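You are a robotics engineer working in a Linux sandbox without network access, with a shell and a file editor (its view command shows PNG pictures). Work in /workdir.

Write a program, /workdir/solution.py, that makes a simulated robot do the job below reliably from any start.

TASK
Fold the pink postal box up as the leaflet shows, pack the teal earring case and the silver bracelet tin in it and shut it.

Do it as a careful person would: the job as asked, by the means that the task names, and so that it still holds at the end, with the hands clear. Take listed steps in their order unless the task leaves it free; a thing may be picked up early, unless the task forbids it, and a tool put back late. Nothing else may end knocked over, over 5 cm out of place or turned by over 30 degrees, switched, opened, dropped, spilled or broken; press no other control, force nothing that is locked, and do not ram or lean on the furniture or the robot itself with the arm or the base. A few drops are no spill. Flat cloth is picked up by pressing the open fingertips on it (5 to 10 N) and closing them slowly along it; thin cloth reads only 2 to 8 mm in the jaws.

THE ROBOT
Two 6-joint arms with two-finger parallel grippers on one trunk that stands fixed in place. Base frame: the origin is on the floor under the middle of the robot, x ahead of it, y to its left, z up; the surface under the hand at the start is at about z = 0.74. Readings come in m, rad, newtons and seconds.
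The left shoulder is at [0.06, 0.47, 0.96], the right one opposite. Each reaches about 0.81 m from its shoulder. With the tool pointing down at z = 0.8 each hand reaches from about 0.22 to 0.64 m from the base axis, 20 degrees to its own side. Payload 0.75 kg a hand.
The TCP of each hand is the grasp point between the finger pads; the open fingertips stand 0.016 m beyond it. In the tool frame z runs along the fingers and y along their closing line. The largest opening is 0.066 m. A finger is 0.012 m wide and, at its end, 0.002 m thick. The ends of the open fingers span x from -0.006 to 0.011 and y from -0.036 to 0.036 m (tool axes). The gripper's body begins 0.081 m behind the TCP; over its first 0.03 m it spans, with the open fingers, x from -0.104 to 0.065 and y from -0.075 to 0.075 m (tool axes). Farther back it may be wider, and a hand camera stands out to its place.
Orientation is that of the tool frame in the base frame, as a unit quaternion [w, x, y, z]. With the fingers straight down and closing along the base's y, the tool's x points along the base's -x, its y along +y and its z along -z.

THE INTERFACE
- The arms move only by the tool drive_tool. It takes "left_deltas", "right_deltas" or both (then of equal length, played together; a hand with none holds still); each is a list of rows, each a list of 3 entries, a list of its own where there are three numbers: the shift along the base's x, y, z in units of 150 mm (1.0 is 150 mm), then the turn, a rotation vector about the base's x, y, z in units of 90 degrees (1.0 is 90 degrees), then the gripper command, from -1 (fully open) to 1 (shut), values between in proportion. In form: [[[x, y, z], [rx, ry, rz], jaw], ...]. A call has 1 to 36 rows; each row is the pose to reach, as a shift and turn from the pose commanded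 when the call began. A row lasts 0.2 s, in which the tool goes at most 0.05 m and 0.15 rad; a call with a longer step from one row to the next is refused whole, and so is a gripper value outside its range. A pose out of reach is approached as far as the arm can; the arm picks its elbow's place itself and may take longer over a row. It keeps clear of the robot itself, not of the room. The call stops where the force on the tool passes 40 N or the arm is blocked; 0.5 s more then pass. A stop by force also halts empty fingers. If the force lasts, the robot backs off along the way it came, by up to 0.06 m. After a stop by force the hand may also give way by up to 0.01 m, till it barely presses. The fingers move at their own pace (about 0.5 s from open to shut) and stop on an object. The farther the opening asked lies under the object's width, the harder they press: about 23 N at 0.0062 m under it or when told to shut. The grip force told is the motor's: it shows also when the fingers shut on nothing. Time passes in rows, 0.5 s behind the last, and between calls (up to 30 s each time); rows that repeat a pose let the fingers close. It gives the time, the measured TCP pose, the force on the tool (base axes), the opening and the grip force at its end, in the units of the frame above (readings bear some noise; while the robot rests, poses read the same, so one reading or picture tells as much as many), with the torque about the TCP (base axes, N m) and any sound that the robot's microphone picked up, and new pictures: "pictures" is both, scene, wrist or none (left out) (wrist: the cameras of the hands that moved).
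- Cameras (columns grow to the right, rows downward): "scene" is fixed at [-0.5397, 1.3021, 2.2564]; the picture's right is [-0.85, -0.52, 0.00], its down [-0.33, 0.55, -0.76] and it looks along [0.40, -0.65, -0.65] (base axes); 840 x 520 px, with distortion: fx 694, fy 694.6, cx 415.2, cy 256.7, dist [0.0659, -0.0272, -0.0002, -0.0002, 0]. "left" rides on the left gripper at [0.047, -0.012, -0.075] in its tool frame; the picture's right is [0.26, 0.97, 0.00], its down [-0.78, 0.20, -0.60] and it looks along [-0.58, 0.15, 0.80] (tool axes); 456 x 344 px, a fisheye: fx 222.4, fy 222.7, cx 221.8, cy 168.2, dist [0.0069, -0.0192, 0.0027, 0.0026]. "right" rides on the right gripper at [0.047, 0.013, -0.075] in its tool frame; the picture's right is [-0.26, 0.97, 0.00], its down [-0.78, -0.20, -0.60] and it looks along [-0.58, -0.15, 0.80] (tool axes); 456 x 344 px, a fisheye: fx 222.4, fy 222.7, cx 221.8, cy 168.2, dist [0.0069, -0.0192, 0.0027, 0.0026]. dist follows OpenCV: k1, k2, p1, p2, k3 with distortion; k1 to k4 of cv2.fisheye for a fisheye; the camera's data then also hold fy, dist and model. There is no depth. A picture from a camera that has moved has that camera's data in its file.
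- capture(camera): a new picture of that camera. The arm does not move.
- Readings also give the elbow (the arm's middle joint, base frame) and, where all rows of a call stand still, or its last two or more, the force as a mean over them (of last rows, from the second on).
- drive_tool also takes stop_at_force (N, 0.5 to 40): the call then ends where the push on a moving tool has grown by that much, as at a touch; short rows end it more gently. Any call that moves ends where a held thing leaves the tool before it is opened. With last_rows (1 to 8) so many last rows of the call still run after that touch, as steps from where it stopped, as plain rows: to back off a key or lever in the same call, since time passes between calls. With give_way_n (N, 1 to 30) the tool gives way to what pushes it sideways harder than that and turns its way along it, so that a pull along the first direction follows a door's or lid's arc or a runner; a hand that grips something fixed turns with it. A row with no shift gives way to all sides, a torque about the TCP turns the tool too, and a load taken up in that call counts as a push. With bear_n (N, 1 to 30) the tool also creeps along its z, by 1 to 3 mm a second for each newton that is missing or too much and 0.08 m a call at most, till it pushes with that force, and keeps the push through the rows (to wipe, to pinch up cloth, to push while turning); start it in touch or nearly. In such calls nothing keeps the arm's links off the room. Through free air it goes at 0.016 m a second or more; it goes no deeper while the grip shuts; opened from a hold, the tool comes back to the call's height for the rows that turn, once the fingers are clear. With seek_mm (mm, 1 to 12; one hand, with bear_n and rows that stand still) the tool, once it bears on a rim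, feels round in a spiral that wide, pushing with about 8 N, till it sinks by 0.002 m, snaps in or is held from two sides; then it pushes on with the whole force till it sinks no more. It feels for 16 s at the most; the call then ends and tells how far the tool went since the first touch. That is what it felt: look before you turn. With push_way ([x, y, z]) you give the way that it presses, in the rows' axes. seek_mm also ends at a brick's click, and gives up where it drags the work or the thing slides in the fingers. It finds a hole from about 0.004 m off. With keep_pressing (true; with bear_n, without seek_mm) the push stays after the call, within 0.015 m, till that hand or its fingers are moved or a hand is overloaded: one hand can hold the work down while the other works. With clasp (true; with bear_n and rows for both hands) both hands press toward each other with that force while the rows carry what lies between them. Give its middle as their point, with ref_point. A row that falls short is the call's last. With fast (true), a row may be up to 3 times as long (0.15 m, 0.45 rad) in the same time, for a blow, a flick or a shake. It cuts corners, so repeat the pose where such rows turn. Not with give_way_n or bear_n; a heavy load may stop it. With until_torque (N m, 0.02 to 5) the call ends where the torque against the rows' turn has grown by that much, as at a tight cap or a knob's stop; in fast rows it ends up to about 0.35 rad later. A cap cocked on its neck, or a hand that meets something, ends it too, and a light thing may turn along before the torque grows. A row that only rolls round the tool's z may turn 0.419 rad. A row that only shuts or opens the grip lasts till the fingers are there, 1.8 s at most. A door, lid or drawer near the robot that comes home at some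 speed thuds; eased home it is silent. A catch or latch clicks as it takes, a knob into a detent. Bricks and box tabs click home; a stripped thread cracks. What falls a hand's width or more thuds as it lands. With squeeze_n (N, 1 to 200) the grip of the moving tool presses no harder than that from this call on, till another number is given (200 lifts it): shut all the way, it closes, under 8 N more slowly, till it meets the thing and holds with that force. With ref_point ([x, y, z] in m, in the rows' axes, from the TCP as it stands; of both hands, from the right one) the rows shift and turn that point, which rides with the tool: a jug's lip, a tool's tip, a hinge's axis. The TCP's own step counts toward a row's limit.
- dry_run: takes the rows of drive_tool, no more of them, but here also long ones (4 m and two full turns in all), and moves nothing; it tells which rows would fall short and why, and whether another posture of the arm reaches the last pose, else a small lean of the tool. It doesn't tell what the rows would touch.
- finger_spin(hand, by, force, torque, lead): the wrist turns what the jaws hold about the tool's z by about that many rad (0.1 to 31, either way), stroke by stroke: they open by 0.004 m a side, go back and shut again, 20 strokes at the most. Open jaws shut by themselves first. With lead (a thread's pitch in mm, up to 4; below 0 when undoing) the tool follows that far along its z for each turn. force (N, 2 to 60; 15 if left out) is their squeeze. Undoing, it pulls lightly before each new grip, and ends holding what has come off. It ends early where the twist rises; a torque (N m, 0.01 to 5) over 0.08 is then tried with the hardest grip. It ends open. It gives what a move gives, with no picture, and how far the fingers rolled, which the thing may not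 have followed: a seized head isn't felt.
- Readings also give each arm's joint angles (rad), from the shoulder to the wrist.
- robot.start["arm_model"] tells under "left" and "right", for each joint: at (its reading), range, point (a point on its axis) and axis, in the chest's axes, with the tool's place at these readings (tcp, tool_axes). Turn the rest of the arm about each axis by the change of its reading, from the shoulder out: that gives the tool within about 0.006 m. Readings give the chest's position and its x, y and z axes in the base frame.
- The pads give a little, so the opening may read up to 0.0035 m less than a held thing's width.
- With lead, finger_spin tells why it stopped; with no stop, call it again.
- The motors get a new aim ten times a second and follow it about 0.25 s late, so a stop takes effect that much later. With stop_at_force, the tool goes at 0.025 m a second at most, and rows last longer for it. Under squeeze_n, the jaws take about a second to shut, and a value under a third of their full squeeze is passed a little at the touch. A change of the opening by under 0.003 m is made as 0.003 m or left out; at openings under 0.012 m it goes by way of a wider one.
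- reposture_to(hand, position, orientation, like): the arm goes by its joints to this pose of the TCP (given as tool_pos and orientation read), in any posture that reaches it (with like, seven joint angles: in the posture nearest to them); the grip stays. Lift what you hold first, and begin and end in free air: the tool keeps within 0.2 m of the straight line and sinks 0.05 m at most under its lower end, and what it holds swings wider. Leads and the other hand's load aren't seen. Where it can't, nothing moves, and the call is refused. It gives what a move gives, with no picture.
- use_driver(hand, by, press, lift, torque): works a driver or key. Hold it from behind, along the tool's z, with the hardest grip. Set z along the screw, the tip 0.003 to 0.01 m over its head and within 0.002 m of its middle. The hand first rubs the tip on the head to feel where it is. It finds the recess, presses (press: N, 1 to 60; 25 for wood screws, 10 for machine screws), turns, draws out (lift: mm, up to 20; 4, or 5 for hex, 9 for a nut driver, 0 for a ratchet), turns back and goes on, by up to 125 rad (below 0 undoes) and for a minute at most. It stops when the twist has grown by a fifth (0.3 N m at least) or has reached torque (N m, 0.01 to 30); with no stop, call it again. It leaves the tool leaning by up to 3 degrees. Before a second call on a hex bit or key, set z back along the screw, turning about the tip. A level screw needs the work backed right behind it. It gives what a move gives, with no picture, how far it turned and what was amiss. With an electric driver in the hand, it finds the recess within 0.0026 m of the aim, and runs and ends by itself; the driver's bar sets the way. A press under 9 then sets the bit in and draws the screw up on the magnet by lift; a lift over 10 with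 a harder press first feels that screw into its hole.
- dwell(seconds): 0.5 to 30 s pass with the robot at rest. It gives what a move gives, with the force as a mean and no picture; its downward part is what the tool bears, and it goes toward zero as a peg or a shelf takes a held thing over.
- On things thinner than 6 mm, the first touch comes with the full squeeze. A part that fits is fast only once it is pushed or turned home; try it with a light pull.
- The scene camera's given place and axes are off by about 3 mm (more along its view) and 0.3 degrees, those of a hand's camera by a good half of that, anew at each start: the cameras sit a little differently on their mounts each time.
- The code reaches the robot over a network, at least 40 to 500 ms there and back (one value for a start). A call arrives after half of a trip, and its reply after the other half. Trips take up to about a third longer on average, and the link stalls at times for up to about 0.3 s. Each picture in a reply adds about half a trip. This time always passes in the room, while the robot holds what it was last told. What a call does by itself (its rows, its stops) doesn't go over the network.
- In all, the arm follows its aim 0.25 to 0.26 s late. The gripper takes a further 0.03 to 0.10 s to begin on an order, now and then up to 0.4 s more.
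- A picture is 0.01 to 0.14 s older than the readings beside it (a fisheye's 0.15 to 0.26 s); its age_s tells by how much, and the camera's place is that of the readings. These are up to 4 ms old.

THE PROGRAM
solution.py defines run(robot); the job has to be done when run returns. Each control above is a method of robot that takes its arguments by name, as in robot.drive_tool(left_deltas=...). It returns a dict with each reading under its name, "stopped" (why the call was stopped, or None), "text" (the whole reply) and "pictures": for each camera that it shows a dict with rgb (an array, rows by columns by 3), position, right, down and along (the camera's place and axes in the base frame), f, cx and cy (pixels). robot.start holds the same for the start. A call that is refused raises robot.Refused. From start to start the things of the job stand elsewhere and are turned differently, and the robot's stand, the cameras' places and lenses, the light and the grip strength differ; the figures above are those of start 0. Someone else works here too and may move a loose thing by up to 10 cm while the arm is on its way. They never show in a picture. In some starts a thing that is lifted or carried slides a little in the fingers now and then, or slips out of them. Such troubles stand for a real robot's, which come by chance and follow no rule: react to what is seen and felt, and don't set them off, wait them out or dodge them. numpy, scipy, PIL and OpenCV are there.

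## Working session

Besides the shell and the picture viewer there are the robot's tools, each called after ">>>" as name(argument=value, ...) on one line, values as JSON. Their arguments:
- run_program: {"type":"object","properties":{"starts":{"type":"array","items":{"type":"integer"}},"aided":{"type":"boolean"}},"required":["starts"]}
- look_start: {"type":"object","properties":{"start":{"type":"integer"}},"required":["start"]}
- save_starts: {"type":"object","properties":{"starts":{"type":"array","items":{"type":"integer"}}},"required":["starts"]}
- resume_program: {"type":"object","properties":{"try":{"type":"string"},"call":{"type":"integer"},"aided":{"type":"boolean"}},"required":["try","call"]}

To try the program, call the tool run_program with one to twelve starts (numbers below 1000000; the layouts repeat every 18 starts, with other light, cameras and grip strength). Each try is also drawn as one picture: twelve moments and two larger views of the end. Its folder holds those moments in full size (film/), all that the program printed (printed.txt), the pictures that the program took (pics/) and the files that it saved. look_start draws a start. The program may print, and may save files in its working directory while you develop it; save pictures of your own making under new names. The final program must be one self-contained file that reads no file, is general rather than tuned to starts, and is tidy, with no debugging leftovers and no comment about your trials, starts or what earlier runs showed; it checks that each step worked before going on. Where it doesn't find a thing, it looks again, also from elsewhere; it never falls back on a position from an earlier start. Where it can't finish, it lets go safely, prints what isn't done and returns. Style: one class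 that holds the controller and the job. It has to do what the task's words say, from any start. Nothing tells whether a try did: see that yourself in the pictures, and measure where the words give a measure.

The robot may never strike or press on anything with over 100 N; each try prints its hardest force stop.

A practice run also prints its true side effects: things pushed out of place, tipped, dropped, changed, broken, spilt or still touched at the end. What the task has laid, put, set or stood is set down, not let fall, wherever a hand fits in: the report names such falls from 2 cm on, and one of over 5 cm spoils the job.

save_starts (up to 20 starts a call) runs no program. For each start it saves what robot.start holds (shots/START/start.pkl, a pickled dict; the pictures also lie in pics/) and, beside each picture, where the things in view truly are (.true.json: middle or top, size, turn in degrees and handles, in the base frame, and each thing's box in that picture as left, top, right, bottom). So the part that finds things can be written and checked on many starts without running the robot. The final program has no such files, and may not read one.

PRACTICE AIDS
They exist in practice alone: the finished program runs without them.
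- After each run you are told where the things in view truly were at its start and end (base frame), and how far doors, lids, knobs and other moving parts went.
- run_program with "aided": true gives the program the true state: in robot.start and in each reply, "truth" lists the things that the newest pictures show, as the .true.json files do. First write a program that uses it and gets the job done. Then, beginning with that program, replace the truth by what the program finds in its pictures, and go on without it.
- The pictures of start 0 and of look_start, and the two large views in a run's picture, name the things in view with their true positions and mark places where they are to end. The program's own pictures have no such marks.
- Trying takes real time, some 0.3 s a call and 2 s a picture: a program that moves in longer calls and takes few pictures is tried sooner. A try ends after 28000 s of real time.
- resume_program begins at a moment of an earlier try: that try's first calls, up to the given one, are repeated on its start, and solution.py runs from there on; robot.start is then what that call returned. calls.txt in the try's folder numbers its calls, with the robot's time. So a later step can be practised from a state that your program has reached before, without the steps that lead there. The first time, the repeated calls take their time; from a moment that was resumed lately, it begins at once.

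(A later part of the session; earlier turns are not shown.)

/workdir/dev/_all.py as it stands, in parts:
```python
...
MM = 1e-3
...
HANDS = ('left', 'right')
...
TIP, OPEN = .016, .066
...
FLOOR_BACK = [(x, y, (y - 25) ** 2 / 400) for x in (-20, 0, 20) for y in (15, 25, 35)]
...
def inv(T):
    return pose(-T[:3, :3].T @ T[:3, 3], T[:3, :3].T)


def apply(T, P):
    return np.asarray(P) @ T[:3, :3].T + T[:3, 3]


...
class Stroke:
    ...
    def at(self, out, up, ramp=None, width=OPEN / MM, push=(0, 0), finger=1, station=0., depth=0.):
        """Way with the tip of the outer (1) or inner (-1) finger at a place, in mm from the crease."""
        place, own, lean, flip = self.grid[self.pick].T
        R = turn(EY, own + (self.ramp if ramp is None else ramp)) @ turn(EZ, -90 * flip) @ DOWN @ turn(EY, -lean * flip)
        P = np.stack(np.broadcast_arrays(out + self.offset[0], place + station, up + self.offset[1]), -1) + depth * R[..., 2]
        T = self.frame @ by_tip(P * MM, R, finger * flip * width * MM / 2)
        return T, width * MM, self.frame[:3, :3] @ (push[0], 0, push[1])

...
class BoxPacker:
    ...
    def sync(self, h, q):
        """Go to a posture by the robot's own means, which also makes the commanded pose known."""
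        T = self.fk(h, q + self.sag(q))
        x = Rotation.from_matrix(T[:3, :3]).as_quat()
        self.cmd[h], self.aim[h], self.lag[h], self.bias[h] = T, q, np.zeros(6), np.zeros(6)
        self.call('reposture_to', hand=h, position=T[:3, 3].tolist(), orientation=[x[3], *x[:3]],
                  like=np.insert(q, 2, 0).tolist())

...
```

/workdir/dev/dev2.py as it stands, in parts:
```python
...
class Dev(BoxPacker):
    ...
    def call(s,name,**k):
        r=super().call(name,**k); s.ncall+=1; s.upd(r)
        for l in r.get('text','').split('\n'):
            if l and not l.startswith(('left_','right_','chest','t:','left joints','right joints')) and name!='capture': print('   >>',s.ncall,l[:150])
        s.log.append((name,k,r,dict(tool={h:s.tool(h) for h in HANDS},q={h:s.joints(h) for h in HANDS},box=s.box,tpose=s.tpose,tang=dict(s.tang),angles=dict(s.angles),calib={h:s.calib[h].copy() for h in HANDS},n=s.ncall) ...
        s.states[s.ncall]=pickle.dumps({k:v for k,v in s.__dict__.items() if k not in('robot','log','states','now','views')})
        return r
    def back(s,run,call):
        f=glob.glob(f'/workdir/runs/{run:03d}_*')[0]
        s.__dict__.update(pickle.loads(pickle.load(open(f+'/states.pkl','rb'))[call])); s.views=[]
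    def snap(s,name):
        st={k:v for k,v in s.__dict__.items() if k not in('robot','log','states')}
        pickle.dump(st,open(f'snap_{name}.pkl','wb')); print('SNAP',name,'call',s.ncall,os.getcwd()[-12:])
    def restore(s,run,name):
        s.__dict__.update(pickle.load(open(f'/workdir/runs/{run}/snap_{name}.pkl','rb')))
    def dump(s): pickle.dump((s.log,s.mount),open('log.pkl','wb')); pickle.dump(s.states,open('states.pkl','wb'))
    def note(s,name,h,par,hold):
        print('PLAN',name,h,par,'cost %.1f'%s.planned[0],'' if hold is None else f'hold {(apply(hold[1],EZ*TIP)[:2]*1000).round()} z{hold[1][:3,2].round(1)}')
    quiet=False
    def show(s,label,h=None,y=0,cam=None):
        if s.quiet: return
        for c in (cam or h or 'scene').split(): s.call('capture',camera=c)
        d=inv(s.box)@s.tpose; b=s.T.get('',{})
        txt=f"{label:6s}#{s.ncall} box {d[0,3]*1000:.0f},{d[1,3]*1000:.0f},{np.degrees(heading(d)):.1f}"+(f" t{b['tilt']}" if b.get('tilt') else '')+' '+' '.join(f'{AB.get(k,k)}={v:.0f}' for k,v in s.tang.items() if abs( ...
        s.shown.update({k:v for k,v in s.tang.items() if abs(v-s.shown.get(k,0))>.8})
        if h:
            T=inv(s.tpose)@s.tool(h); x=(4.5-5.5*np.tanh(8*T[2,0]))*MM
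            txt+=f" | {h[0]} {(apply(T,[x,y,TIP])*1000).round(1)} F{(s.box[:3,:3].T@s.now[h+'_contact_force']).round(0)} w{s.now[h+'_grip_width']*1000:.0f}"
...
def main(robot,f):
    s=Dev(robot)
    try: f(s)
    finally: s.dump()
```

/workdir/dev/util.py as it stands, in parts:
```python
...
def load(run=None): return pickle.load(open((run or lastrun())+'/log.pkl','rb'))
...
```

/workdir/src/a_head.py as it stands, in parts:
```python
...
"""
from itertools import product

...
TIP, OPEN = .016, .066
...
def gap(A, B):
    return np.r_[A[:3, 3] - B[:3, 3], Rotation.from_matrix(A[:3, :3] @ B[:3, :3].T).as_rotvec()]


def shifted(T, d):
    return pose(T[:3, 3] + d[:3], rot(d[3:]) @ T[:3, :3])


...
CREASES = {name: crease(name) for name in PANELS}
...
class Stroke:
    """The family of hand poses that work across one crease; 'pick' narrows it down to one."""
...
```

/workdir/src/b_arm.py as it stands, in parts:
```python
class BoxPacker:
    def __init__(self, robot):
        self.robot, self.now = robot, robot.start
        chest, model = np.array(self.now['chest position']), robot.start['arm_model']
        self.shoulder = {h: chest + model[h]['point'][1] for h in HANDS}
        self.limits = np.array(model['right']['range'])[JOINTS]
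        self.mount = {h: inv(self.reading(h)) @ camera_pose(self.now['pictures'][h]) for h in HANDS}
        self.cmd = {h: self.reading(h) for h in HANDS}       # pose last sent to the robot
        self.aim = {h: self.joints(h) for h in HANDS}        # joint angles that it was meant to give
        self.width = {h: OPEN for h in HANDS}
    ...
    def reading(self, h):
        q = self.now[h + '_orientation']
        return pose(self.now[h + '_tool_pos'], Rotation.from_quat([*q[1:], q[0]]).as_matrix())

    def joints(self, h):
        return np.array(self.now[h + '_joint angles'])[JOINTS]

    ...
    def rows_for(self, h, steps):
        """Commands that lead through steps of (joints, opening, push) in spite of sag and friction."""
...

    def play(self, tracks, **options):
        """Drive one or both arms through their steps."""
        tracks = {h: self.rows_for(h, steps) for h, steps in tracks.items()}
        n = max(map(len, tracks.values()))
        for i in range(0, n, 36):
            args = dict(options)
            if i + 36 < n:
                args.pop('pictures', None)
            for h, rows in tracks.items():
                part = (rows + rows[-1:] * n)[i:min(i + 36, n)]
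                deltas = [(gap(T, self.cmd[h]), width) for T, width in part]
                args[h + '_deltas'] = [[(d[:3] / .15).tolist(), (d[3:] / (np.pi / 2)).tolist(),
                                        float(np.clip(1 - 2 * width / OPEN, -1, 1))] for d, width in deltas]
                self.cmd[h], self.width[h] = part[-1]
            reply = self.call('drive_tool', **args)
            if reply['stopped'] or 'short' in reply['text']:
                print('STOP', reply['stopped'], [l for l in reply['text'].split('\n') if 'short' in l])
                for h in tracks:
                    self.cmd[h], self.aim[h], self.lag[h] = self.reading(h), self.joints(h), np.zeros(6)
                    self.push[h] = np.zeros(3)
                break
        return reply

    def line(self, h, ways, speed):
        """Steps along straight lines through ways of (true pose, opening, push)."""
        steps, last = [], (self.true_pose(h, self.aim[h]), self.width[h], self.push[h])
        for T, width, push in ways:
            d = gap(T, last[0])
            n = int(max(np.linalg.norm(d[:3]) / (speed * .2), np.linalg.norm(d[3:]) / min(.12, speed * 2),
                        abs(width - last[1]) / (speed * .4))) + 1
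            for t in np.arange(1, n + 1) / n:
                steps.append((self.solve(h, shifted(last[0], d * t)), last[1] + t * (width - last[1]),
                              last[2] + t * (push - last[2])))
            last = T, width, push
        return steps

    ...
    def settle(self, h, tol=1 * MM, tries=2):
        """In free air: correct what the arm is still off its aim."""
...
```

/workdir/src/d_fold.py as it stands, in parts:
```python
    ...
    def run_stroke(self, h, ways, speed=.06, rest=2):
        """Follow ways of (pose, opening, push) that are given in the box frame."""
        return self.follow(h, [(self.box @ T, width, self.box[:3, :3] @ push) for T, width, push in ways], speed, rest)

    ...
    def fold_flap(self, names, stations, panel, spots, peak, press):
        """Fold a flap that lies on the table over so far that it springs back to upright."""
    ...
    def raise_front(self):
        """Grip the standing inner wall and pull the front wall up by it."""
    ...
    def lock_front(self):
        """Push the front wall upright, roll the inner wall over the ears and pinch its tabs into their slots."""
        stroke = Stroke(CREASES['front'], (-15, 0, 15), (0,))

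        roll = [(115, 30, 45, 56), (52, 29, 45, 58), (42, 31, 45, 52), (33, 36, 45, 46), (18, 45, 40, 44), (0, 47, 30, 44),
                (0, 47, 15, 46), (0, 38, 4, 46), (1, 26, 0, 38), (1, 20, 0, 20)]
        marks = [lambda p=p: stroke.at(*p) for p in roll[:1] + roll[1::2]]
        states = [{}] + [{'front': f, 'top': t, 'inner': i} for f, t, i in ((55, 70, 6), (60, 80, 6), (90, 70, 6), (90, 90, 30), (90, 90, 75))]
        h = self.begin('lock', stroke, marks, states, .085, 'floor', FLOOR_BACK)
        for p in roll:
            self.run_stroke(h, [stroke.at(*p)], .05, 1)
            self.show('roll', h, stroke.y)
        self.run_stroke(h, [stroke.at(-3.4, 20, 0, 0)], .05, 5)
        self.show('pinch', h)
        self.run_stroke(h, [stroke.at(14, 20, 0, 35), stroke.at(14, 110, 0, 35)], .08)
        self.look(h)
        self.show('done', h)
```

```bash
cd /workdir; cat > solution.py <<'E'
import sys; sys.path.insert(0,'/workdir/dev')
from dev2 import *
def job(s):
    s.back(35,185)
    s.fold_flap(('top','inner'),(-8,0,8),'floor',FLOOR_BACK,165,6)
    s.raise_front(); s.lock_front()
def run(robot): main(robot,job)
E
```

```text
(no output)
```

>>> resume_program(try="035_start3", call=185, aided=true)

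```text
start 3: the program ran to its end; ended at 543 s after 125 calls; force stops 0; side effects: post box is still touched; picture: runs/036_start3/film.png
truly, at the start (base frame, m): pink postal box middle [0.387, 0.05, 0.741], turned 160.0 degrees; teal earring case middle [0.391, -0.354, 0.757], turned 170.0 degrees; pink postal box inside top [0.387, 0.048, 0.743], turned 160.0 degrees; silver bracelet tin middle [0.366, -0.441, 0.757], turned 164.0 degrees; pink postal box back wall middle [0.356, -0.035, 0.741], turned to -0.0 degrees (shut 90.0, open 0.0); grey order pad middle [0.378, -0.398, 0.744], turned 164.0 degrees; pink postal box right side middle [0.279, 0.09, 0.741], turned to -0.0 degrees (shut 90.0, open 0.0); pink postal box right back ear middle [0.248, 0.008, 0.741], turned to 0.0 degrees (shut 90.0, open 0.0); pink postal box front wall middle [0.419, 0.135, 0.741], turned to -0.0 degrees (shut 90.0, open 0.0); pink postal box left side middle [0.496, 0.01, 0.741], turned to -0.0 degrees (shut 90.0, open 0.0); pink postal box lid flap middle [0.298, -0.191, 0.741], turned to -0.0 degrees (shut 90.0, open 0.0); pink postal box lid middle [0.326, -0.115, 0.741], turned to -0.0 degrees (shut 90.0, open 0.0); pink postal box right front ear middle [0.309, 0.172, 0.741], turned to -0.0 degrees (shut 90.0, open 0.0); pink postal box left back ear middle [0.465, -0.072, 0.741], turned to 0.0 degrees (shut 90.0, open 0.0); pink postal box wall top middle [0.43, 0.165, 0.741], turned to -0.0 degrees (shut 90.0, open 0.0); pink postal box left lid wing middle [0.421, -0.154, 0.741], turned to 0.0 degrees (shut 90.0, open 0.0)
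truly, at the end (base frame, m): pink postal box middle [0.38, 0.041, 0.741], turned 179.0 degrees; pink postal box inside top [0.38, 0.039, 0.743], turned 179.0 degrees; pink postal box back wall middle [0.378, -0.05, 0.741], turned to 0.1 degrees (shut 90.0, open 0.0); pink postal box right side middle [0.291, 0.043, 0.77], turned to 84.3 degrees (shut 90.0, open 0.0); pink postal box right back ear middle [0.299, -0.043, 0.771], turned to 21.1 degrees (shut 90.0, open 0.0); pink postal box left back ear middle [0.438, -0.022, 0.773], turned to 84.6 degrees (shut 90.0, open 0.0); pink postal box right front ear middle [0.321, 0.106, 0.773], turned to 79.9 degrees (shut 90.0, open 0.0); pink postal box left side middle [0.469, 0.039, 0.771], turned to 85.8 degrees (shut 90.0, open 0.0); pink postal box left front ear middle [0.441, 0.101, 0.773], turned to 83.3 degrees (shut 90.0, open 0.0); pink postal box front wall middle [0.382, 0.132, 0.742], turned to -0.0 degrees (shut 90.0, open 0.0); pink postal box lid middle [0.376, -0.135, 0.742], turned to -0.1 degrees (shut 90.0, open 0.0); pink postal box wall top middle [0.383, 0.164, 0.742], turned to -0.0 degrees (shut 90.0, open 0.0); pink postal box right lid wing middle [0.273, -0.136, 0.742], turned to 0.8 degrees (shut 90.0, open 0.0); pink postal box inner wall middle [0.384, 0.196, 0.742], turned to -0.0 degrees (shut 90.0, open 0.0); pink postal box left lid wing middle [0.479, -0.141, 0.742], turned to 0.7 degrees (shut 90.0, open 0.0); pink postal box lid flap middle [0.374, -0.216, 0.742], turned to 0.1 degrees (shut 90.0, open 0.0)
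truly, parts that move: pink postal box back wall turns from 90 (shut) to 0 (open) degrees: -0 at the start, -0.8 to 3.4 on the way, 0.1 at the end; pink postal box right side turns from 90 (shut) to 0 (open) degrees: -0 at the start, -0.1 to 159.4 on the way, 84.3 at the end; pink postal box right back ear turns from 90 (shut) to 0 (open) degrees: 0 at the start, -72.6 to 53.3 on the way, 21.1 at the end; pink postal box front wall turns from 90 (shut) to 0 (open) degrees: -0 at the start, -1 to 0.8 on the way, -0 at the end; pink postal box left side turns from 90 (shut) to 0 (open) degrees: -0 at the start, -0.1 to 147.9 on the way, 85.8 at the end; pink postal box lid flap turns from 90 (shut) to 0 (open) degrees: -0 at the start, -0 to 0.1 on the way, 0.1 at the end; pink postal box lid turns from 90 (shut) to 0 (open) degrees: -0 at the start, -0.1 to 0.6 on the way, -0.1 at the end; pink postal box right front ear turns from 90 (shut) to 0 (open) degrees: -0 at the start, -71.9 to 141.5 on the way, 79.9 at the end
PLAN top left [ 8. 10.  0.  1.] cost 1.0 hold [19. 24.] z[ 0.1 -0.7 -0.7]
free  #211 box 0,0,-0.0 s+=84 eB+=21 s-=86 eF+=80 eB-=85 w+=1 eF-=83 | l [   8.3 -192.6   41.7] F[ 2. -2.  0.] w66
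free  #223 box 0,0,0.0  | l [   8.3 -193.3   40.3] F[ 1. -1. -1.] w66
free  #242 box 0,0,-0.0  | l [   8.6 -194.    41.2] F[ 1. -1. -0.] w66
free  #261 box 0,0,-0.0  | l [   7.7 -191.9   44.2] F[ 2. -2. -1.] w66
over  #265 box -0,0,-0.0  | l [  7.5 -67.2  21.8] F[-2.  3. -1.] w66
over  #268 box -0,0,-0.0  | l [  8.3 -67.1  22.2] F[-4.  3. -1.] w66
done  #272 box 0,0,0.0  | l [   5.6 -152.7  129.1] F[-3.  2. -1.] w66
PLAN front left [15.  0.  0.  1.] cost -0.4 hold [19. 24.] z[ 0.1 -0.7 -0.7]
grip  #277 box 0,0,0.0  | l [  14.8 -116.8   49.4] F[ 3. -2. -1.] w0
up    #279 box 0,0,0.0  | l [ 12.1 -49.9 104.7] F[ 2. -4. -1.] w0
done  #283 box 0,0,0.0  | l [ 13.2 -94.  134.1] F[ 1. -0. -2.] w20
PLAN lock left [15.  0.  0.  1.] cost 0.7 hold [19. 24.] z[ 0.1 -0.7 -0.7]
roll  #287 box -0,0,0.0  | l [   9.7 -174.    38.6] F[ 5. -3.  4.] w56
roll  #289 box -0,0,0.0  | l [   9.1 -108.9   39.3] F[ 5. -4.  3.] w59
roll  #291 box -0,0,0.0  | l [   8.7 -101.4   38.8] F[ 5. -3.  3.] w52
roll  #293 box -0,0,0.0  | l [  8.5 -94.3  41.9] F[ 1. -2. -3.] w46
roll  #295 box -0,0,0.0  | l [  8.8 -79.7  51. ] F[ 1. -1. -4.] w43
roll  #297 box -0,0,0.0  | l [ 11.6 -64.2  53.8] F[ 6. -6.  1.] w43
roll  #299 box -0,0,0.0  | l [ 12.  -65.   55.9] F[ 6. -7.  2.] w46
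roll  #301 box -0,0,0.0  | l [ 13.6 -65.5  48.1] F[ 6. -7.  1.] w46
roll  #303 box -0,0,0.0  | l [ 13.  -71.1  36.7] F[ 5. -8.  2.] w38
roll  #305 box -0,0,0.0  | l [ 13.2 -79.4  29.2] F[-6.  8. -3.] w20
pinch #307 box -0,0,0.0  | l [ 14.6 -52.1  30. ] F[ 1. -2. -2.] w0
done  #310 box 0,0,-0.0  | l [ 12.4 -49.8 120. ] F[-5.  7. -0.] w35
```

```bash
cd /workdir; cat > dev/trace.py <<'E'
# usage: trace.py run first last [hand]
from dev2 import *
import util
log,_=util.load(glob.glob(f'/workdir/runs/{int(sys.argv[1]):03d}_*')[0])
for name,k,r,d in log[1:]:
    if int(sys.argv[2])<=d['n']<=int(sys.argv[3]) and name!='capture':
        txt=f"{d['n']} {name[:5]}"
        for h in HANDS:
            if h+'_deltas' in k or k.get('hand')==h:
                T=inv(d['tpose'])@d['tool'][h]; w=r[h+'_grip_width']; x=(4.5-5.5*np.tanh(8*T[2,0]))*MM
                txt+=f" {h[0]} n{len(k.get(h+'_deltas',[]))} +{(apply(T,[x,w/2,TIP])*1000).round(1)} -{(apply(T,[x,-w/2,TIP])*1000).round(1)} F{(d['tpose'][:3,:3].T@r[h+'_contact_force']).round(0)}"
        print(txt)
E
cd dev; python trace.py 36 186 211; python viz.py 36 xp 200 204 0,-80,55,1.1
```

```text
186 drive r n7 +[54.1 30.2 81.2] -[54.1 30.2 81.2] F[ 1. -0. -5.]
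187 drive r n6 +[19.4 24.8 81.4] -[19.4 24.8 81.4] F[-1. -2. -3.]
188 drive r n7 +[20.5 24.3 11. ] -[20.5 24.3 11. ] F[1. 2. 1.]
189 drive r n3 +[19.7 23.6  6.8] -[19.7 23.6  6.8] F[6. 8. 6.]
190 drive r n4 +[19.4 23.5  6.2] -[19.4 23.5  6.2] F[-1. -1. 21.]
191 drive l n12 +[  12.9 -174.7   80.2] -[  13.1 -109.8   91.3] F[-4.  3. -1.]
193 drive l n7 +[  10.4 -171.    22.8] -[  10.4 -106.1   33.9] F[ 0. -0. -1.]
194 drive l n3 +[   9.6 -171.5   21.5] -[   8.1 -106.7   33.3] F[ 3. -2. -1.]
195 drive l n3 +[   6.3 -168.9   22.5] -[   5.1 -104.2   34.8] F[ 1. -0.  0.]
196 drive l n6 +[  10.5 -172.9    3.3] -[   9.5 -108.1   14.9] F[-3.  1. -1.]
197 drive l n4 +[  13.8 -186.2    2.3] -[  12.4 -121.2   13.2] F[-6.  5. -5.]
198 drive l n2 +[  14.5 -188.4    2.1] -[  13.  -123.4   13. ] F[-5.  5. -4.]
199 drive l n2 +[  14.7 -190.     3. ] -[  13.3 -125.    13.9] F[-6.  6. -5.]
200 drive l n2 +[  14.2 -192.6    2.6] -[  12.7 -127.6   13.6] F[-5.  5. -4.]
201 drive l n2 +[  14.6 -194.3    3.2] -[  13.2 -129.4   14.2] F[-5.  5. -4.]
202 drive l n2 +[  14.8 -196.7    2.8] -[  13.4 -131.7   13.8] F[-6.  5. -5.]
203 drive l n2 +[  14.4 -198.6    2.7] -[  13.  -133.7   13.8] F[-6.  5. -4.]
204 drive l n2 +[  14.8 -200.3    2.6] -[  13.3 -135.3   13.7] F[-6.  4. -4.]
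205 drive l n11 +[  10.  -167.1   10.8] -[   9.1 -102.5   23.7] F[-2.  2. -2.]
206 drive l n4 +[  12.  -167.2   10.1] -[  11.3 -102.6   23.1] F[-1.  2. -1.]
207 drive l n4 +[  13.3 -168.2    7.9] -[  12.4 -103.6   20.6] F[-1.  2.  0.]
208 drive l n10 +[  11.  -138.1   59.9] -[ 10.2 -73.4  72.3] F[ 5. -5. -0.]
209 drive l n9 +[   8.3 -192.5   41.7] -[   6.9 -127.8   54. ] F[ 2. -2.  0.]
```

View /workdir/pics/viz.png

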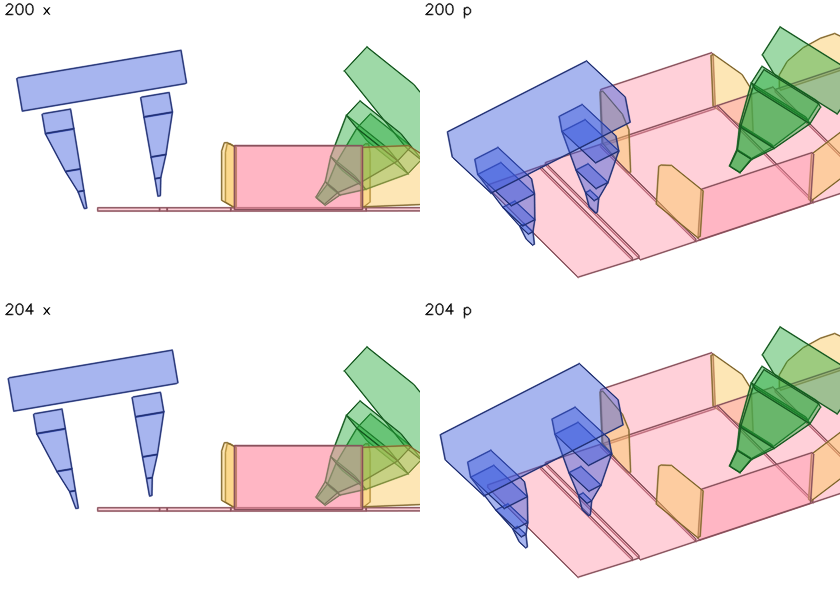

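```bash
cd /workdir; cat > solution.py <<'E'
import sys; sys.path.insert(0,'/workdir/dev')
from dev2 import *
def job(s):
    s.back(35,185)
    s.sync('left',s.aim['left'])
    s.fold_flap(('top','inner'),(-8,0,8),'floor',FLOOR_BACK,165,6)
    s.raise_front(); s.lock_front()
def run(robot): main(robot,job)
E
```

```text
(no output)
```

>>> resume_program(try="035_start3", call=185, aided=true)

```text
start 3: the program ran to its end; ended at 462 s after 68 calls; force stops 0; side effects: post box is still touched; picture: runs/037_start3/film.png
truly, at the start (base frame, m): pink postal box middle [0.387, 0.05, 0.741], turned 160.0 degrees; teal earring case middle [0.391, -0.354, 0.757], turned 170.0 degrees; pink postal box inside top [0.387, 0.048, 0.743], turned 160.0 degrees; silver bracelet tin middle [0.366, -0.441, 0.757], turned 164.0 degrees; pink postal box back wall middle [0.356, -0.035, 0.741], turned to -0.0 degrees (shut 90.0, open 0.0); grey order pad middle [0.378, -0.398, 0.744], turned 164.0 degrees; pink postal box right side middle [0.279, 0.09, 0.741], turned to -0.0 degrees (shut 90.0, open 0.0); pink postal box right back ear middle [0.248, 0.008, 0.741], turned to 0.0 degrees (shut 90.0, open 0.0); pink postal box front wall middle [0.419, 0.135, 0.741], turned to -0.0 degrees (shut 90.0, open 0.0); pink postal box left side middle [0.496, 0.01, 0.741], turned to -0.0 degrees (shut 90.0, open 0.0); pink postal box lid flap middle [0.298, -0.191, 0.741], turned to -0.0 degrees (shut 90.0, open 0.0); pink postal box lid middle [0.326, -0.115, 0.741], turned to -0.0 degrees (shut 90.0, open 0.0); pink postal box right front ear middle [0.309, 0.172, 0.741], turned to -0.0 degrees (shut 90.0, open 0.0); pink postal box left back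 ear middle [0.465, -0.072, 0.741], turned to 0.0 degrees (shut 90.0, open 0.0); pink postal box wall top middle [0.43, 0.165, 0.741], turned to -0.0 degrees (shut 90.0, open 0.0); pink postal box left lid wing middle [0.421, -0.154, 0.741], turned to 0.0 degrees (shut 90.0, open 0.0)
truly, at the end (base frame, m): pink postal box middle [0.38, 0.04, 0.741], turned 178.0 degrees; pink postal box inside top [0.38, 0.039, 0.743], turned 178.0 degrees; pink postal box back wall middle [0.377, -0.05, 0.741], turned to 0.2 degrees (shut 90.0, open 0.0); pink postal box inner wall middle [0.382, 0.109, 0.804], turned to 46.6 degrees (shut 90.0, open 0.0); pink postal box right side middle [0.293, 0.043, 0.771], turned to 89.3 degrees (shut 90.0, open 0.0); pink postal box right back ear middle [0.301, -0.043, 0.771], turned to 21.2 degrees (shut 90.0, open 0.0); pink postal box left back ear middle [0.438, -0.022, 0.772], turned to 84.6 degrees (shut 90.0, open 0.0); pink postal box wall top middle [0.383, 0.137, 0.79], turned to 59.4 degrees (shut 90.0, open 0.0); pink postal box right front ear middle [0.324, 0.102, 0.771], turned to 86.7 degrees (shut 90.0, open 0.0); pink postal box front wall middle [0.382, 0.12, 0.764], turned to 51.1 degrees (shut 90.0, open 0.0); pink postal box left side middle [0.469, 0.038, 0.771], turned to 85.9 degrees (shut 90.0, open 0.0); pink postal box left front ear middle [0.441, 0.1, 0.773], turned to 84.0 degrees (shut 90.0, open 0.0); pink postal box lid middle [0.375, -0.136, 0.742], turned to -0.1 degrees (shut 90.0, open 0.0); pink postal box right lid wing middle [0.272, -0.136, 0.742], turned to 0.8 degrees (shut 90.0, open 0.0); pink postal box left lid wing middle [0.478, -0.142, 0.742], turned to 0.7 degrees (shut 90.0, open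 0.0); pink postal box lid flap middle [0.373, -0.217, 0.742], turned to 0.1 degrees (shut 90.0, open 0.0)
truly, parts that move: pink postal box back wall turns from 90 (shut) to 0 (open) degrees: -0 at the start, -0 to 0.2 on the way, 0.2 at the end; pink postal box right side turns from 90 (shut) to 0 (open) degrees: -0 at the start, -0 to 89.3 on the way, 89.3 at the end; pink postal box right back ear turns from 90 (shut) to 0 (open) degrees: 0 at the start, 0 to 21.3 on the way, 21.2 at the end; pink postal box front wall turns from 90 (shut) to 0 (open) degrees: -0 at the start, -0 to 91.6 on the way, 51.1 at the end; pink postal box left side turns from 90 (shut) to 0 (open) degrees: -0 at the start, -0 to 89.2 on the way, 85.9 at the end; pink postal box lid flap turns from 90 (shut) to 0 (open) degrees: -0 at the start, -0 to 0.1 on the way, 0.1 at the end; pink postal box lid turns from 90 (shut) to 0 (open) degrees: -0 at the start, -0.1 to -0 on the way, -0.1 at the end; pink postal box right front ear turns from 90 (shut) to 0 (open) degrees: -0 at the start, -0 to 107.6 on the way, 86.7 at the end
PLAN top left [ 8. 10.  0.  1.] cost 1.0 hold [19. 24.] z[ 0.1 -0.7 -0.7]
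free  #204 box 0,0,-0.0 s+=84 eB+=21 s-=86 eF+=80 eB-=85 top=8 w-=1 inner=3 w+=1 eF-=83 | l [  12.9 -200.8   29.9] F[ 3. -2. -0.] w66
over  #208 box 0,0,-0.1 eF+=99 top=153 inner=14 eF-=99 | l [  5.8 -80.9  11.3] F[-4. -0.  2.] w66
over  #211 box 0,0,-0.1 s-=84 top=155 inner=11 | l [  8.3 -75.7  13. ] F[-1.  1.  3.] w66
done  #215 box 0,0,0.0 eF+=82 top=90 inner=6 eF-=84 | l [  10.  -164.8  112.6] F[ 3. -2. -1.] w66
PLAN front left [15.  0.  0.  1.] cost -0.4 hold [19. 24.] z[ 0.1 -0.7 -0.7]
grip  #220 box 0,-0,0.0 top=82 | l [  16.9 -120.4   40.8] F[ 1. -1. -2.] w2
up    #222 box 0,0,0.1 s+=83 front=89 s-=83 eF+=89 top=12 inner=-8 eF-=89 | l [ 15.4 -58.8  98.3] F[ 1. -2.  5.] w2
done  #226 box 0,0,0.0 front=44 eF+=82 top=41 inner=-0 eF-=84 | l [  16.7 -101.2  125.2] F[ 3. -2. -0.] w20
PLAN lock left [15.  0.  0.  1.] cost 0.7 hold [19. 24.] z[ 0.1 -0.7 -0.7]
roll  #230 box 0,0,0.0  | l [  16.6 -180.    25.9] F[ 5. -1.  3.] w56
roll  #232 box -0,-0,-0.0 front=60 eF+=84 top=70 inner=1 | l [  14.8 -118.8   26.9] F[ 6. -5.  4.] w59
roll  #234 box -0,-0,-0.0 front=62 top=77 inner=2 | l [  15.  -111.1   26.9] F[ 6. -5.  4.] w52
roll  #236 box -0,0,-0.1 s+=82 front=64 eF+=84 top=80 inner=3 | l [  14.6 -103.9   29.3] F[ 0. -2. -4.] w46
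roll  #238 box -0,0,-0.1 front=68 eF+=85 top=78 eF-=85 | l [ 14.  -89.6  41.2] F[ 1. -2. -4.] w46
roll  #240 box -0,0,-0.0 front=87 eF+=100 top=73 eF-=101 | l [ 13.  -74.3  43.7] F[ 5. -7.  4.] w43
roll  #242 box -0,0,-0.0 s+=85 front=92 s-=85 eF+=108 top=72 inner=9 eF-=110 | l [ 12.2 -72.9  50. ] F[ 6. -8.  8.] w46
roll  #244 box -0,0,-0.1 s-=86 top=63 inner=30 | l [ 12.2 -74.   54.4] F[ 11. -16.  21.] w44
roll  #246 box -0,0,-0.0 eF+=105 top=53 inner=48 eF-=107 | l [ 12.7 -73.4  53.8] F[ 16. -21.  30.] w40
roll  #248 box -1,0,-0.2 s+=89 front=89 s-=89 eF+=90 top=88 inner=68 eF-=90 | l [ 11.8 -85.8  34.8] F[-1.  0.  4.] w21
pinch #250 box -1,0,-0.2 top=87 inner=78 | l [ 12.1 -54.1  34. ] F[ 1. -2.  9.] w15
done  #253 box 0,0,0.0 front=51 s-=86 eF+=87 top=59 inner=47 eF-=84 | l [ 17.3 -59.3 111.3] F[ 3. -2. -1.] w35
```

```bash
cd /workdir; python - <<'E'
p='src/d_fold.py'; t=open(p).read()
a=t.index("        roll = [(115"); b=t.index("        marks = [lambda p=p")
t=t[:a]+"""        roll = [(115, 30, 45, 56), (52, 29, 45, 58), (42, 31, 45, 52), (33, 36, 45, 46), (18, 45, 42, 48), (2, 47, 35, 54),
                (3, 46, 19, 56), (4, 38, 8, 56), (4, 28, 2, 52), (3, 17, 0, 42), (2, 10, 0, 32), (2, 10, 0, 26)]
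"""+t[b:]
t=t.replace("(90, 90, 30), (90, 90, 75))]","(90, 90, 15), (90, 90, 60), (90, 90, 75))]")
t=t.replace("stroke.at(-3.4, 20, 0, 0)","stroke.at(-3.4, 10, 0, 0)")
open(p,'w').write(t)
E
cat > solution.py <<'E'
import sys; sys.path.insert(0,'/workdir/dev')
from dev2 import *
def job(s):
    s.back(37,226)
    s.lock_front()
def run(robot): main(robot,job)
E
```

```text
(no output)
```

>>> resume_program(try="037_start3", call=226, aided=true)

```text
start 3: the program ran to its end; ended at 465 s after 31 calls; force stops 0; side effects: none; picture: runs/038_start3/film.png
truly, at the start (base frame, m): pink postal box middle [0.387, 0.05, 0.741], turned 160.0 degrees; teal earring case middle [0.391, -0.354, 0.757], turned 170.0 degrees; pink postal box inside top [0.387, 0.048, 0.743], turned 160.0 degrees; silver bracelet tin middle [0.366, -0.441, 0.757], turned 164.0 degrees; pink postal box back wall middle [0.356, -0.035, 0.741], turned to -0.0 degrees (shut 90.0, open 0.0); grey order pad middle [0.378, -0.398, 0.744], turned 164.0 degrees; pink postal box right side middle [0.279, 0.09, 0.741], turned to -0.0 degrees (shut 90.0, open 0.0); pink postal box right back ear middle [0.248, 0.008, 0.741], turned to 0.0 degrees (shut 90.0, open 0.0); pink postal box front wall middle [0.419, 0.135, 0.741], turned to -0.0 degrees (shut 90.0, open 0.0); pink postal box left side middle [0.496, 0.01, 0.741], turned to -0.0 degrees (shut 90.0, open 0.0); pink postal box lid flap middle [0.298, -0.191, 0.741], turned to -0.0 degrees (shut 90.0, open 0.0); pink postal box lid middle [0.326, -0.115, 0.741], turned to -0.0 degrees (shut 90.0, open 0.0); pink postal box right front ear middle [0.309, 0.172, 0.741], turned to -0.0 degrees (shut 90.0, open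 0.0); pink postal box left back ear middle [0.465, -0.072, 0.741], turned to 0.0 degrees (shut 90.0, open 0.0); pink postal box wall top middle [0.43, 0.165, 0.741], turned to -0.0 degrees (shut 90.0, open 0.0); pink postal box left lid wing middle [0.421, -0.154, 0.741], turned to 0.0 degrees (shut 90.0, open 0.0)
truly, at the end (base frame, m): pink postal box middle [0.38, 0.05, 0.742], turned 178.0 degrees; pink postal box inside top [0.38, 0.048, 0.743], turned 178.0 degrees; pink postal box back wall middle [0.377, -0.041, 0.742], turned to -0.1 degrees (shut 90.0, open 0.0); pink postal box left back ear middle [0.437, -0.013, 0.773], turned to 84.5 degrees (shut 90.0, open 0.0); pink postal box inner wall middle [0.383, 0.12, 0.805], turned to 44.7 degrees (shut 90.0, open 0.0); pink postal box right back ear middle [0.298, -0.032, 0.771], turned to 21.6 degrees (shut 90.0, open 0.0); pink postal box right side middle [0.291, 0.054, 0.771], turned to 84.7 degrees (shut 90.0, open 0.0); pink postal box wall top middle [0.384, 0.147, 0.79], turned to 59.0 degrees (shut 90.0, open 0.0); pink postal box left side middle [0.469, 0.047, 0.771], turned to 86.0 degrees (shut 90.0, open 0.0); pink postal box right front ear middle [0.323, 0.114, 0.773], turned to 83.1 degrees (shut 90.0, open 0.0); pink postal box front wall middle [0.383, 0.13, 0.764], turned to 51.3 degrees (shut 90.0, open 0.0); pink postal box left front ear middle [0.442, 0.109, 0.772], turned to 84.1 degrees (shut 90.0, open 0.0); pink postal box lid middle [0.373, -0.126, 0.742], turned to 0.1 degrees (shut 90.0, open 0.0); pink postal box right lid wing middle [0.27, -0.125, 0.742], turned to 0.8 degrees (shut 90.0, open 0.0); pink postal box left lid wing middle [0.476, -0.133, 0.742], turned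 to 0.7 degrees (shut 90.0, open 0.0); pink postal box lid flap middle [0.37, -0.207, 0.742], turned to 0.1 degrees (shut 90.0, open 0.0)
truly, parts that move: pink postal box back wall turns from 90 (shut) to 0 (open) degrees: -0 at the start, -0.1 to 2.5 on the way, -0.1 at the end; pink postal box right side turns from 90 (shut) to 0 (open) degrees: -0 at the start, -0 to 90 on the way, 84.7 at the end; pink postal box right back ear turns from 90 (shut) to 0 (open) degrees: 0 at the start, 0 to 21.6 on the way, 21.6 at the end; pink postal box front wall turns from 90 (shut) to 0 (open) degrees: -0 at the start, -0 to 91.1 on the way, 51.3 at the end; pink postal box left side turns from 90 (shut) to 0 (open) degrees: -0 at the start, -0 to 90 on the way, 86 at the end; pink postal box lid flap turns from 90 (shut) to 0 (open) degrees: -0 at the start, -0 to 0.1 on the way, 0.1 at the end; pink postal box lid turns from 90 (shut) to 0 (open) degrees: -0 at the start, -0.1 to 0.1 on the way, 0.1 at the end; pink postal box right front ear turns from 90 (shut) to 0 (open) degrees: -0 at the start, -0 to 104.2 on the way, 83.1 at the end
PLAN lock left [15.  0.  0.  1.] cost 3.4 hold [19. 24.] z[ 0.1 -0.7 -0.7]
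roll  #230 box 0,0,0.0 s+=83 eB+=21 front=44 s-=83 eF+=82 eB-=85 top=41 w-=1 w+=1 eF-=84 | l [  17.  -179.9   26. ] F[ 5. -1.  3.] w56
roll  #232 box -0,-0,-0.0 front=60 eF+=84 top=70 inner=1 | l [  14.6 -118.7   26.9] F[ 6. -5.  3.] w59
roll  #234 box -0,-0,-0.0 front=62 top=77 inner=2 | l [  14.8 -110.9   26.5] F[ 6. -5.  4.] w52
roll  #236 box -0,0,-0.1 s+=82 front=64 eF+=84 top=81 inner=3 | l [  14.3 -104.7   28.7] F[ 0. -1. -3.] w46
roll  #238 box -0,0,-0.1 front=67 top=77 eF-=85 | l [ 13.9 -88.2  42. ] F[ 1. -3. -5.] w49
roll  #240 box -0,0,-0.0 front=84 s-=82 eF+=93 top=69 eF-=94 | l [ 12.6 -70.7  45.1] F[ 5. -7.  3.] w55
roll  #242 box -0,0,-0.0 s+=85 front=89 s-=84 eF+=101 top=73 inner=7 eF-=103 | l [ 12.4 -69.8  49.5] F[ 3. -7.  3.] w55
roll  #244 box -0,0,-0.1 s+=86 front=91 s-=86 eF+=104 top=70 inner=23 eF-=106 | l [ 12.2 -69.   49.1] F[ 7. -9. 11.] w55
roll  #246 box -0,0,0.0 eF+=101 top=49 inner=61 eF-=103 | l [ 11.3 -68.5  43.3] F[ 5. -9. 14.] w51
roll  #248 box -0,0,-0.0 s+=90 front=88 s-=90 eF+=90 top=96 inner=43 eF-=90 | l [ 14.6 -74.9  21. ] F[ 4. -5.  3.] w43
   >> 249 stopped in row 2 (left hand): the held thing left the tool; the commanded pose is now the measured one
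STOP stopped in row 2 (left hand): the held thing left the tool; the commanded pose is now the measured one []
roll  #250 box -0,0,-0.1 front=90 top=98 inner=56 | l [ 14.3 -79.7  14.9] F[-0.  1.  0.] w30
roll  #252 box -1,1,-0.2 inner=62 | l [ 14.6 -82.3  15.5] F[-7.  8. -6.] w25
pinch #254 box -1,1,-0.3 t3 back=2 front=89 top=80 inner=88 | l [ 15.2 -52.9  21.5] F[-3.  3. -2.] w17
done  #257 box 0,0,-0.0 back=-0 s+=85 front=51 s-=86 eF+=83 top=59 inner=45 eF-=84 | l [ 14.1 -45.4 121.9] F[ 3. -3. -1.] w35
```

```bash
cd /workdir; python - <<'E'
p='src/b_arm.py'; t=open(p).read()
a=t.index("    def play("); b=t.index("    def line(")
t=t[:a]+'''    def play(self, tracks, **options):
        """Drive one or both arms through their steps."""
        tracks = {h: self.rows_for(h, steps) for h, steps in tracks.items()}
        n, i = max(map(len, tracks.values())), 0
        while i < n:
            args = dict(options)
            if i + 36 < n:
                args.pop('pictures', None)
            for h, rows in tracks.items():
                part = (rows + rows[-1:] * n)[i:min(i + 36, n)]
                deltas = [(gap(T, self.cmd[h]), width) for T, width in part]
                args[h + '_deltas'] = [[(d[:3] / .15).tolist(), (d[3:] / (np.pi / 2)).tolist(),
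                                        float(np.clip(1 - 2 * width / OPEN, -1, 1))] for d, width in deltas]
                self.cmd[h], self.width[h] = part[-1]
            reply = self.call('drive_tool', **args)
            stopped = reply['stopped'] or ''
            if 'left the tool' in stopped and not self.load:
                self.cmd.update({h: self.reading(h) for h in tracks})
                row = i + int(re.search(r'row (\\d+)', stopped)[1])
                for h, rows in tracks.items():
                    tracks[h] = [(shifted(self.cmd[h], gap(rows[min(row, len(rows)) - 1][0], self.cmd[h]) / 2),
                                  rows[min(row, len(rows)) - 1][1])] + rows[min(row, len(rows)) - 1:]
                n, i = max(map(len, tracks.values())), 0
                continue
            if stopped or 'short' in reply['text']:
                print('STOP', reply['stopped'], [l for l in reply['text'].split('\\n') if 'short' in l])
                for h in tracks:
                    self.cmd[h], self.aim[h], self.lag[h] = self.reading(h), self.joints(h), np.zeros(6)
                    self.push[h] = np.zeros(3)
                break
            i += 36
        return reply

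'''+t[b:]
t=t.replace("class BoxPacker:\n","class BoxPacker:\n") 
open(p,'w').write(t)
p='src/a_head.py'; t=open(p).read()
t=t.replace("from itertools import product","import re\nfrom itertools import product")
open(p,'w').write(t)
p='dev/dev2.py'; t=open(p).read()
t=t.replace("    quiet=False\n","    quiet=False; load=None\n")
open(p,'w').write(t)
E
grep -n "class BoxPacker" src/*; cat > solution.py <<'E'
import sys; sys.path.insert(0,'/workdir/dev')
from dev2 import *
def job(s):
    s.back(38,254); h='left'
    st=Stroke(CREASES['front'],(15,),(0,),(0,)); st.pick=0
    for i in range(4):
        s.run_stroke(h,[st.at(4,8,0,28)],.05,2); s.run_stroke(h,[st.at(4,5,0,28)],.05,2); s.settle(h); s.show('open',h,st.y)
        s.run_stroke(h,[st.at(-3.4,5,0,0)],.05,5); s.show('pinch',h); print(s.now[h+'_gripper_force'])
    s.run_stroke(h,[st.at(-3.4,25,0,0)],.03,5); s.show('up',h)
def run(robot): main(robot,job)
E
```

```text
src/b_arm.py:1:class BoxPacker:
```

>>> resume_program(try="038_start3", call=254, aided=true)

```text
start 3: the program ran to its end; ended at 498 s after 30 calls; force stops 0; side effects: post box is still touched; post box front is still touched; post box inner is still touched; picture: runs/039_start3/film.png
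truly, at the start (base frame, m): pink postal box middle [0.387, 0.05, 0.741], turned 160.0 degrees; teal earring case middle [0.391, -0.354, 0.757], turned 170.0 degrees; pink postal box inside top [0.387, 0.048, 0.743], turned 160.0 degrees; silver bracelet tin middle [0.366, -0.441, 0.757], turned 164.0 degrees; pink postal box back wall middle [0.356, -0.035, 0.741], turned to -0.0 degrees (shut 90.0, open 0.0); grey order pad middle [0.378, -0.398, 0.744], turned 164.0 degrees; pink postal box right side middle [0.279, 0.09, 0.741], turned to -0.0 degrees (shut 90.0, open 0.0); pink postal box right back ear middle [0.248, 0.008, 0.741], turned to 0.0 degrees (shut 90.0, open 0.0); pink postal box front wall middle [0.419, 0.135, 0.741], turned to -0.0 degrees (shut 90.0, open 0.0); pink postal box left side middle [0.496, 0.01, 0.741], turned to -0.0 degrees (shut 90.0, open 0.0); pink postal box lid flap middle [0.298, -0.191, 0.741], turned to -0.0 degrees (shut 90.0, open 0.0); pink postal box lid middle [0.326, -0.115, 0.741], turned to -0.0 degrees (shut 90.0, open 0.0); pink postal box right front ear middle [0.309, 0.172, 0.741], turned to -0.0 degrees (shut 90.0, open 0.0); pink postal box left back ear middle [0.465, -0.072, 0.741], turned to 0.0 degrees (shut 90.0, open 0.0); pink postal box wall top middle [0.43, 0.165, 0.741], turned to -0.0 degrees (shut 90.0, open 0.0); pink postal box left lid wing middle [0.421, -0.154, 0.741], turned to 0.0 degrees (shut 90.0, open 0.0)
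truly, at the end (base frame, m): pink postal box middle [0.375, 0.046, 0.748], turned 178.0 degrees; pink postal box inside top [0.375, 0.044, 0.749], turned 178.0 degrees; pink postal box front wall middle [0.378, 0.106, 0.781], turned to 89.6 degrees (shut 90.0, open 0.0); pink postal box inner wall middle [0.378, 0.099, 0.781], turned to 95.3 degrees (shut 90.0, open 0.0); pink postal box wall top middle [0.378, 0.1, 0.81], turned to 85.2 degrees (shut 90.0, open 0.0); pink postal box back wall middle [0.372, -0.045, 0.743], turned to 2.5 degrees (shut 90.0, open 0.0); pink postal box left back ear middle [0.431, -0.019, 0.772], turned to 83.8 degrees (shut 90.0, open 0.0); pink postal box right side middle [0.289, 0.047, 0.778], turned to 89.2 degrees (shut 90.0, open 0.0); pink postal box right back ear middle [0.296, -0.039, 0.772], turned to 21.2 degrees (shut 90.0, open 0.0); pink postal box left side middle [0.463, 0.041, 0.776], turned to 89.1 degrees (shut 90.0, open 0.0); pink postal box lid middle [0.369, -0.13, 0.742], turned to 1.2 degrees (shut 90.0, open 0.0); pink postal box right lid wing middle [0.266, -0.129, 0.744], turned to 0.8 degrees (shut 90.0, open 0.0); pink postal box left lid wing middle [0.472, -0.136, 0.742], turned to 0.7 degrees (shut 90.0, open 0.0); pink postal box lid flap middle [0.366, -0.211, 0.742], turned to 0.1 degrees (shut 90.0, open 0.0); leaflet middle [0.683, -0.132, 0.873], turned -91.0 degrees
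truly, parts that move: pink postal box back wall turns from 90 (shut) to 0 (open) degrees: -0 at the start, -0 to 2.5 on the way, 2.5 at the end; pink postal box right side turns from 90 (shut) to 0 (open) degrees: -0 at the start, -0 to 90 on the way, 89.2 at the end; pink postal box right back ear turns from 90 (shut) to 0 (open) degrees: 0 at the start, 0 to 21.2 on the way, 21.2 at the end; pink postal box front wall turns from 90 (shut) to 0 (open) degrees: -0 at the start, -0 to 91.1 on the way, 89.6 at the end; pink postal box left side turns from 90 (shut) to 0 (open) degrees: -0 at the start, -0 to 90 on the way, 89.1 at the end; pink postal box lid flap turns from 90 (shut) to 0 (open) degrees: -0 at the start, -0 to 0.1 on the way, 0.1 at the end; pink postal box lid turns from 90 (shut) to 0 (open) degrees: -0 at the start, -0.1 to 1.2 on the way, 1.2 at the end; pink postal box right front ear turns from 90 (shut) to 0 (open) degrees: -0 at the start, -0 to 104.2 on the way, 89.6 at the end
open  #259 box -2,-3,-0.4 s+=90 eB+=21 front=89 s-=90 eF+=90 eB-=84 top=95 inner=65 eF-=90 | l [ 17.9 -81.5   6.9] F[ 1. -1.  1.] w28
pinch #261 box -2,2,-0.7 top=78 inner=102 | l [ 18.2 -57.4   9.8] F[ 1. -1.  1.] w8
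28.0
   >> 262 heard: click, click
open  #266 box -2,0,-0.7 top=82 inner=97 | l [ 19.1 -85.8   6.3] F[ 1. -2.  0.] w28
pinch #268 box -2,-0,-0.5 top=83 | l [ 18.3 -57.5   6.1] F[ 2. -3. -0.] w8
32.8
open  #273 box -2,-0,-0.5 inner=96 | l [ 16.6 -81.9   7.3] F[ 1. -1.  0.] w28
pinch #275 box 0,2,-0.5 top=84 | l [ 16.3 -57.5   5.7] F[ 3. -2.  0.] w8
33.3
open  #280 box 0,2,-0.5 inner=95 | l [ 14.3 -85.3   7. ] F[-2.  2. -2.] w28
pinch #282 box 1,-0,-0.5 front=90 top=86 | l [ 14.2 -57.4   7.2] F[-3.  4. -0.] w8
33.0
up    #284 box 4,-4,-0.7 t4 back=2 lid=1 | l [ 14.  -57.8  17.4] F[-4.  5. -9.] w9
```

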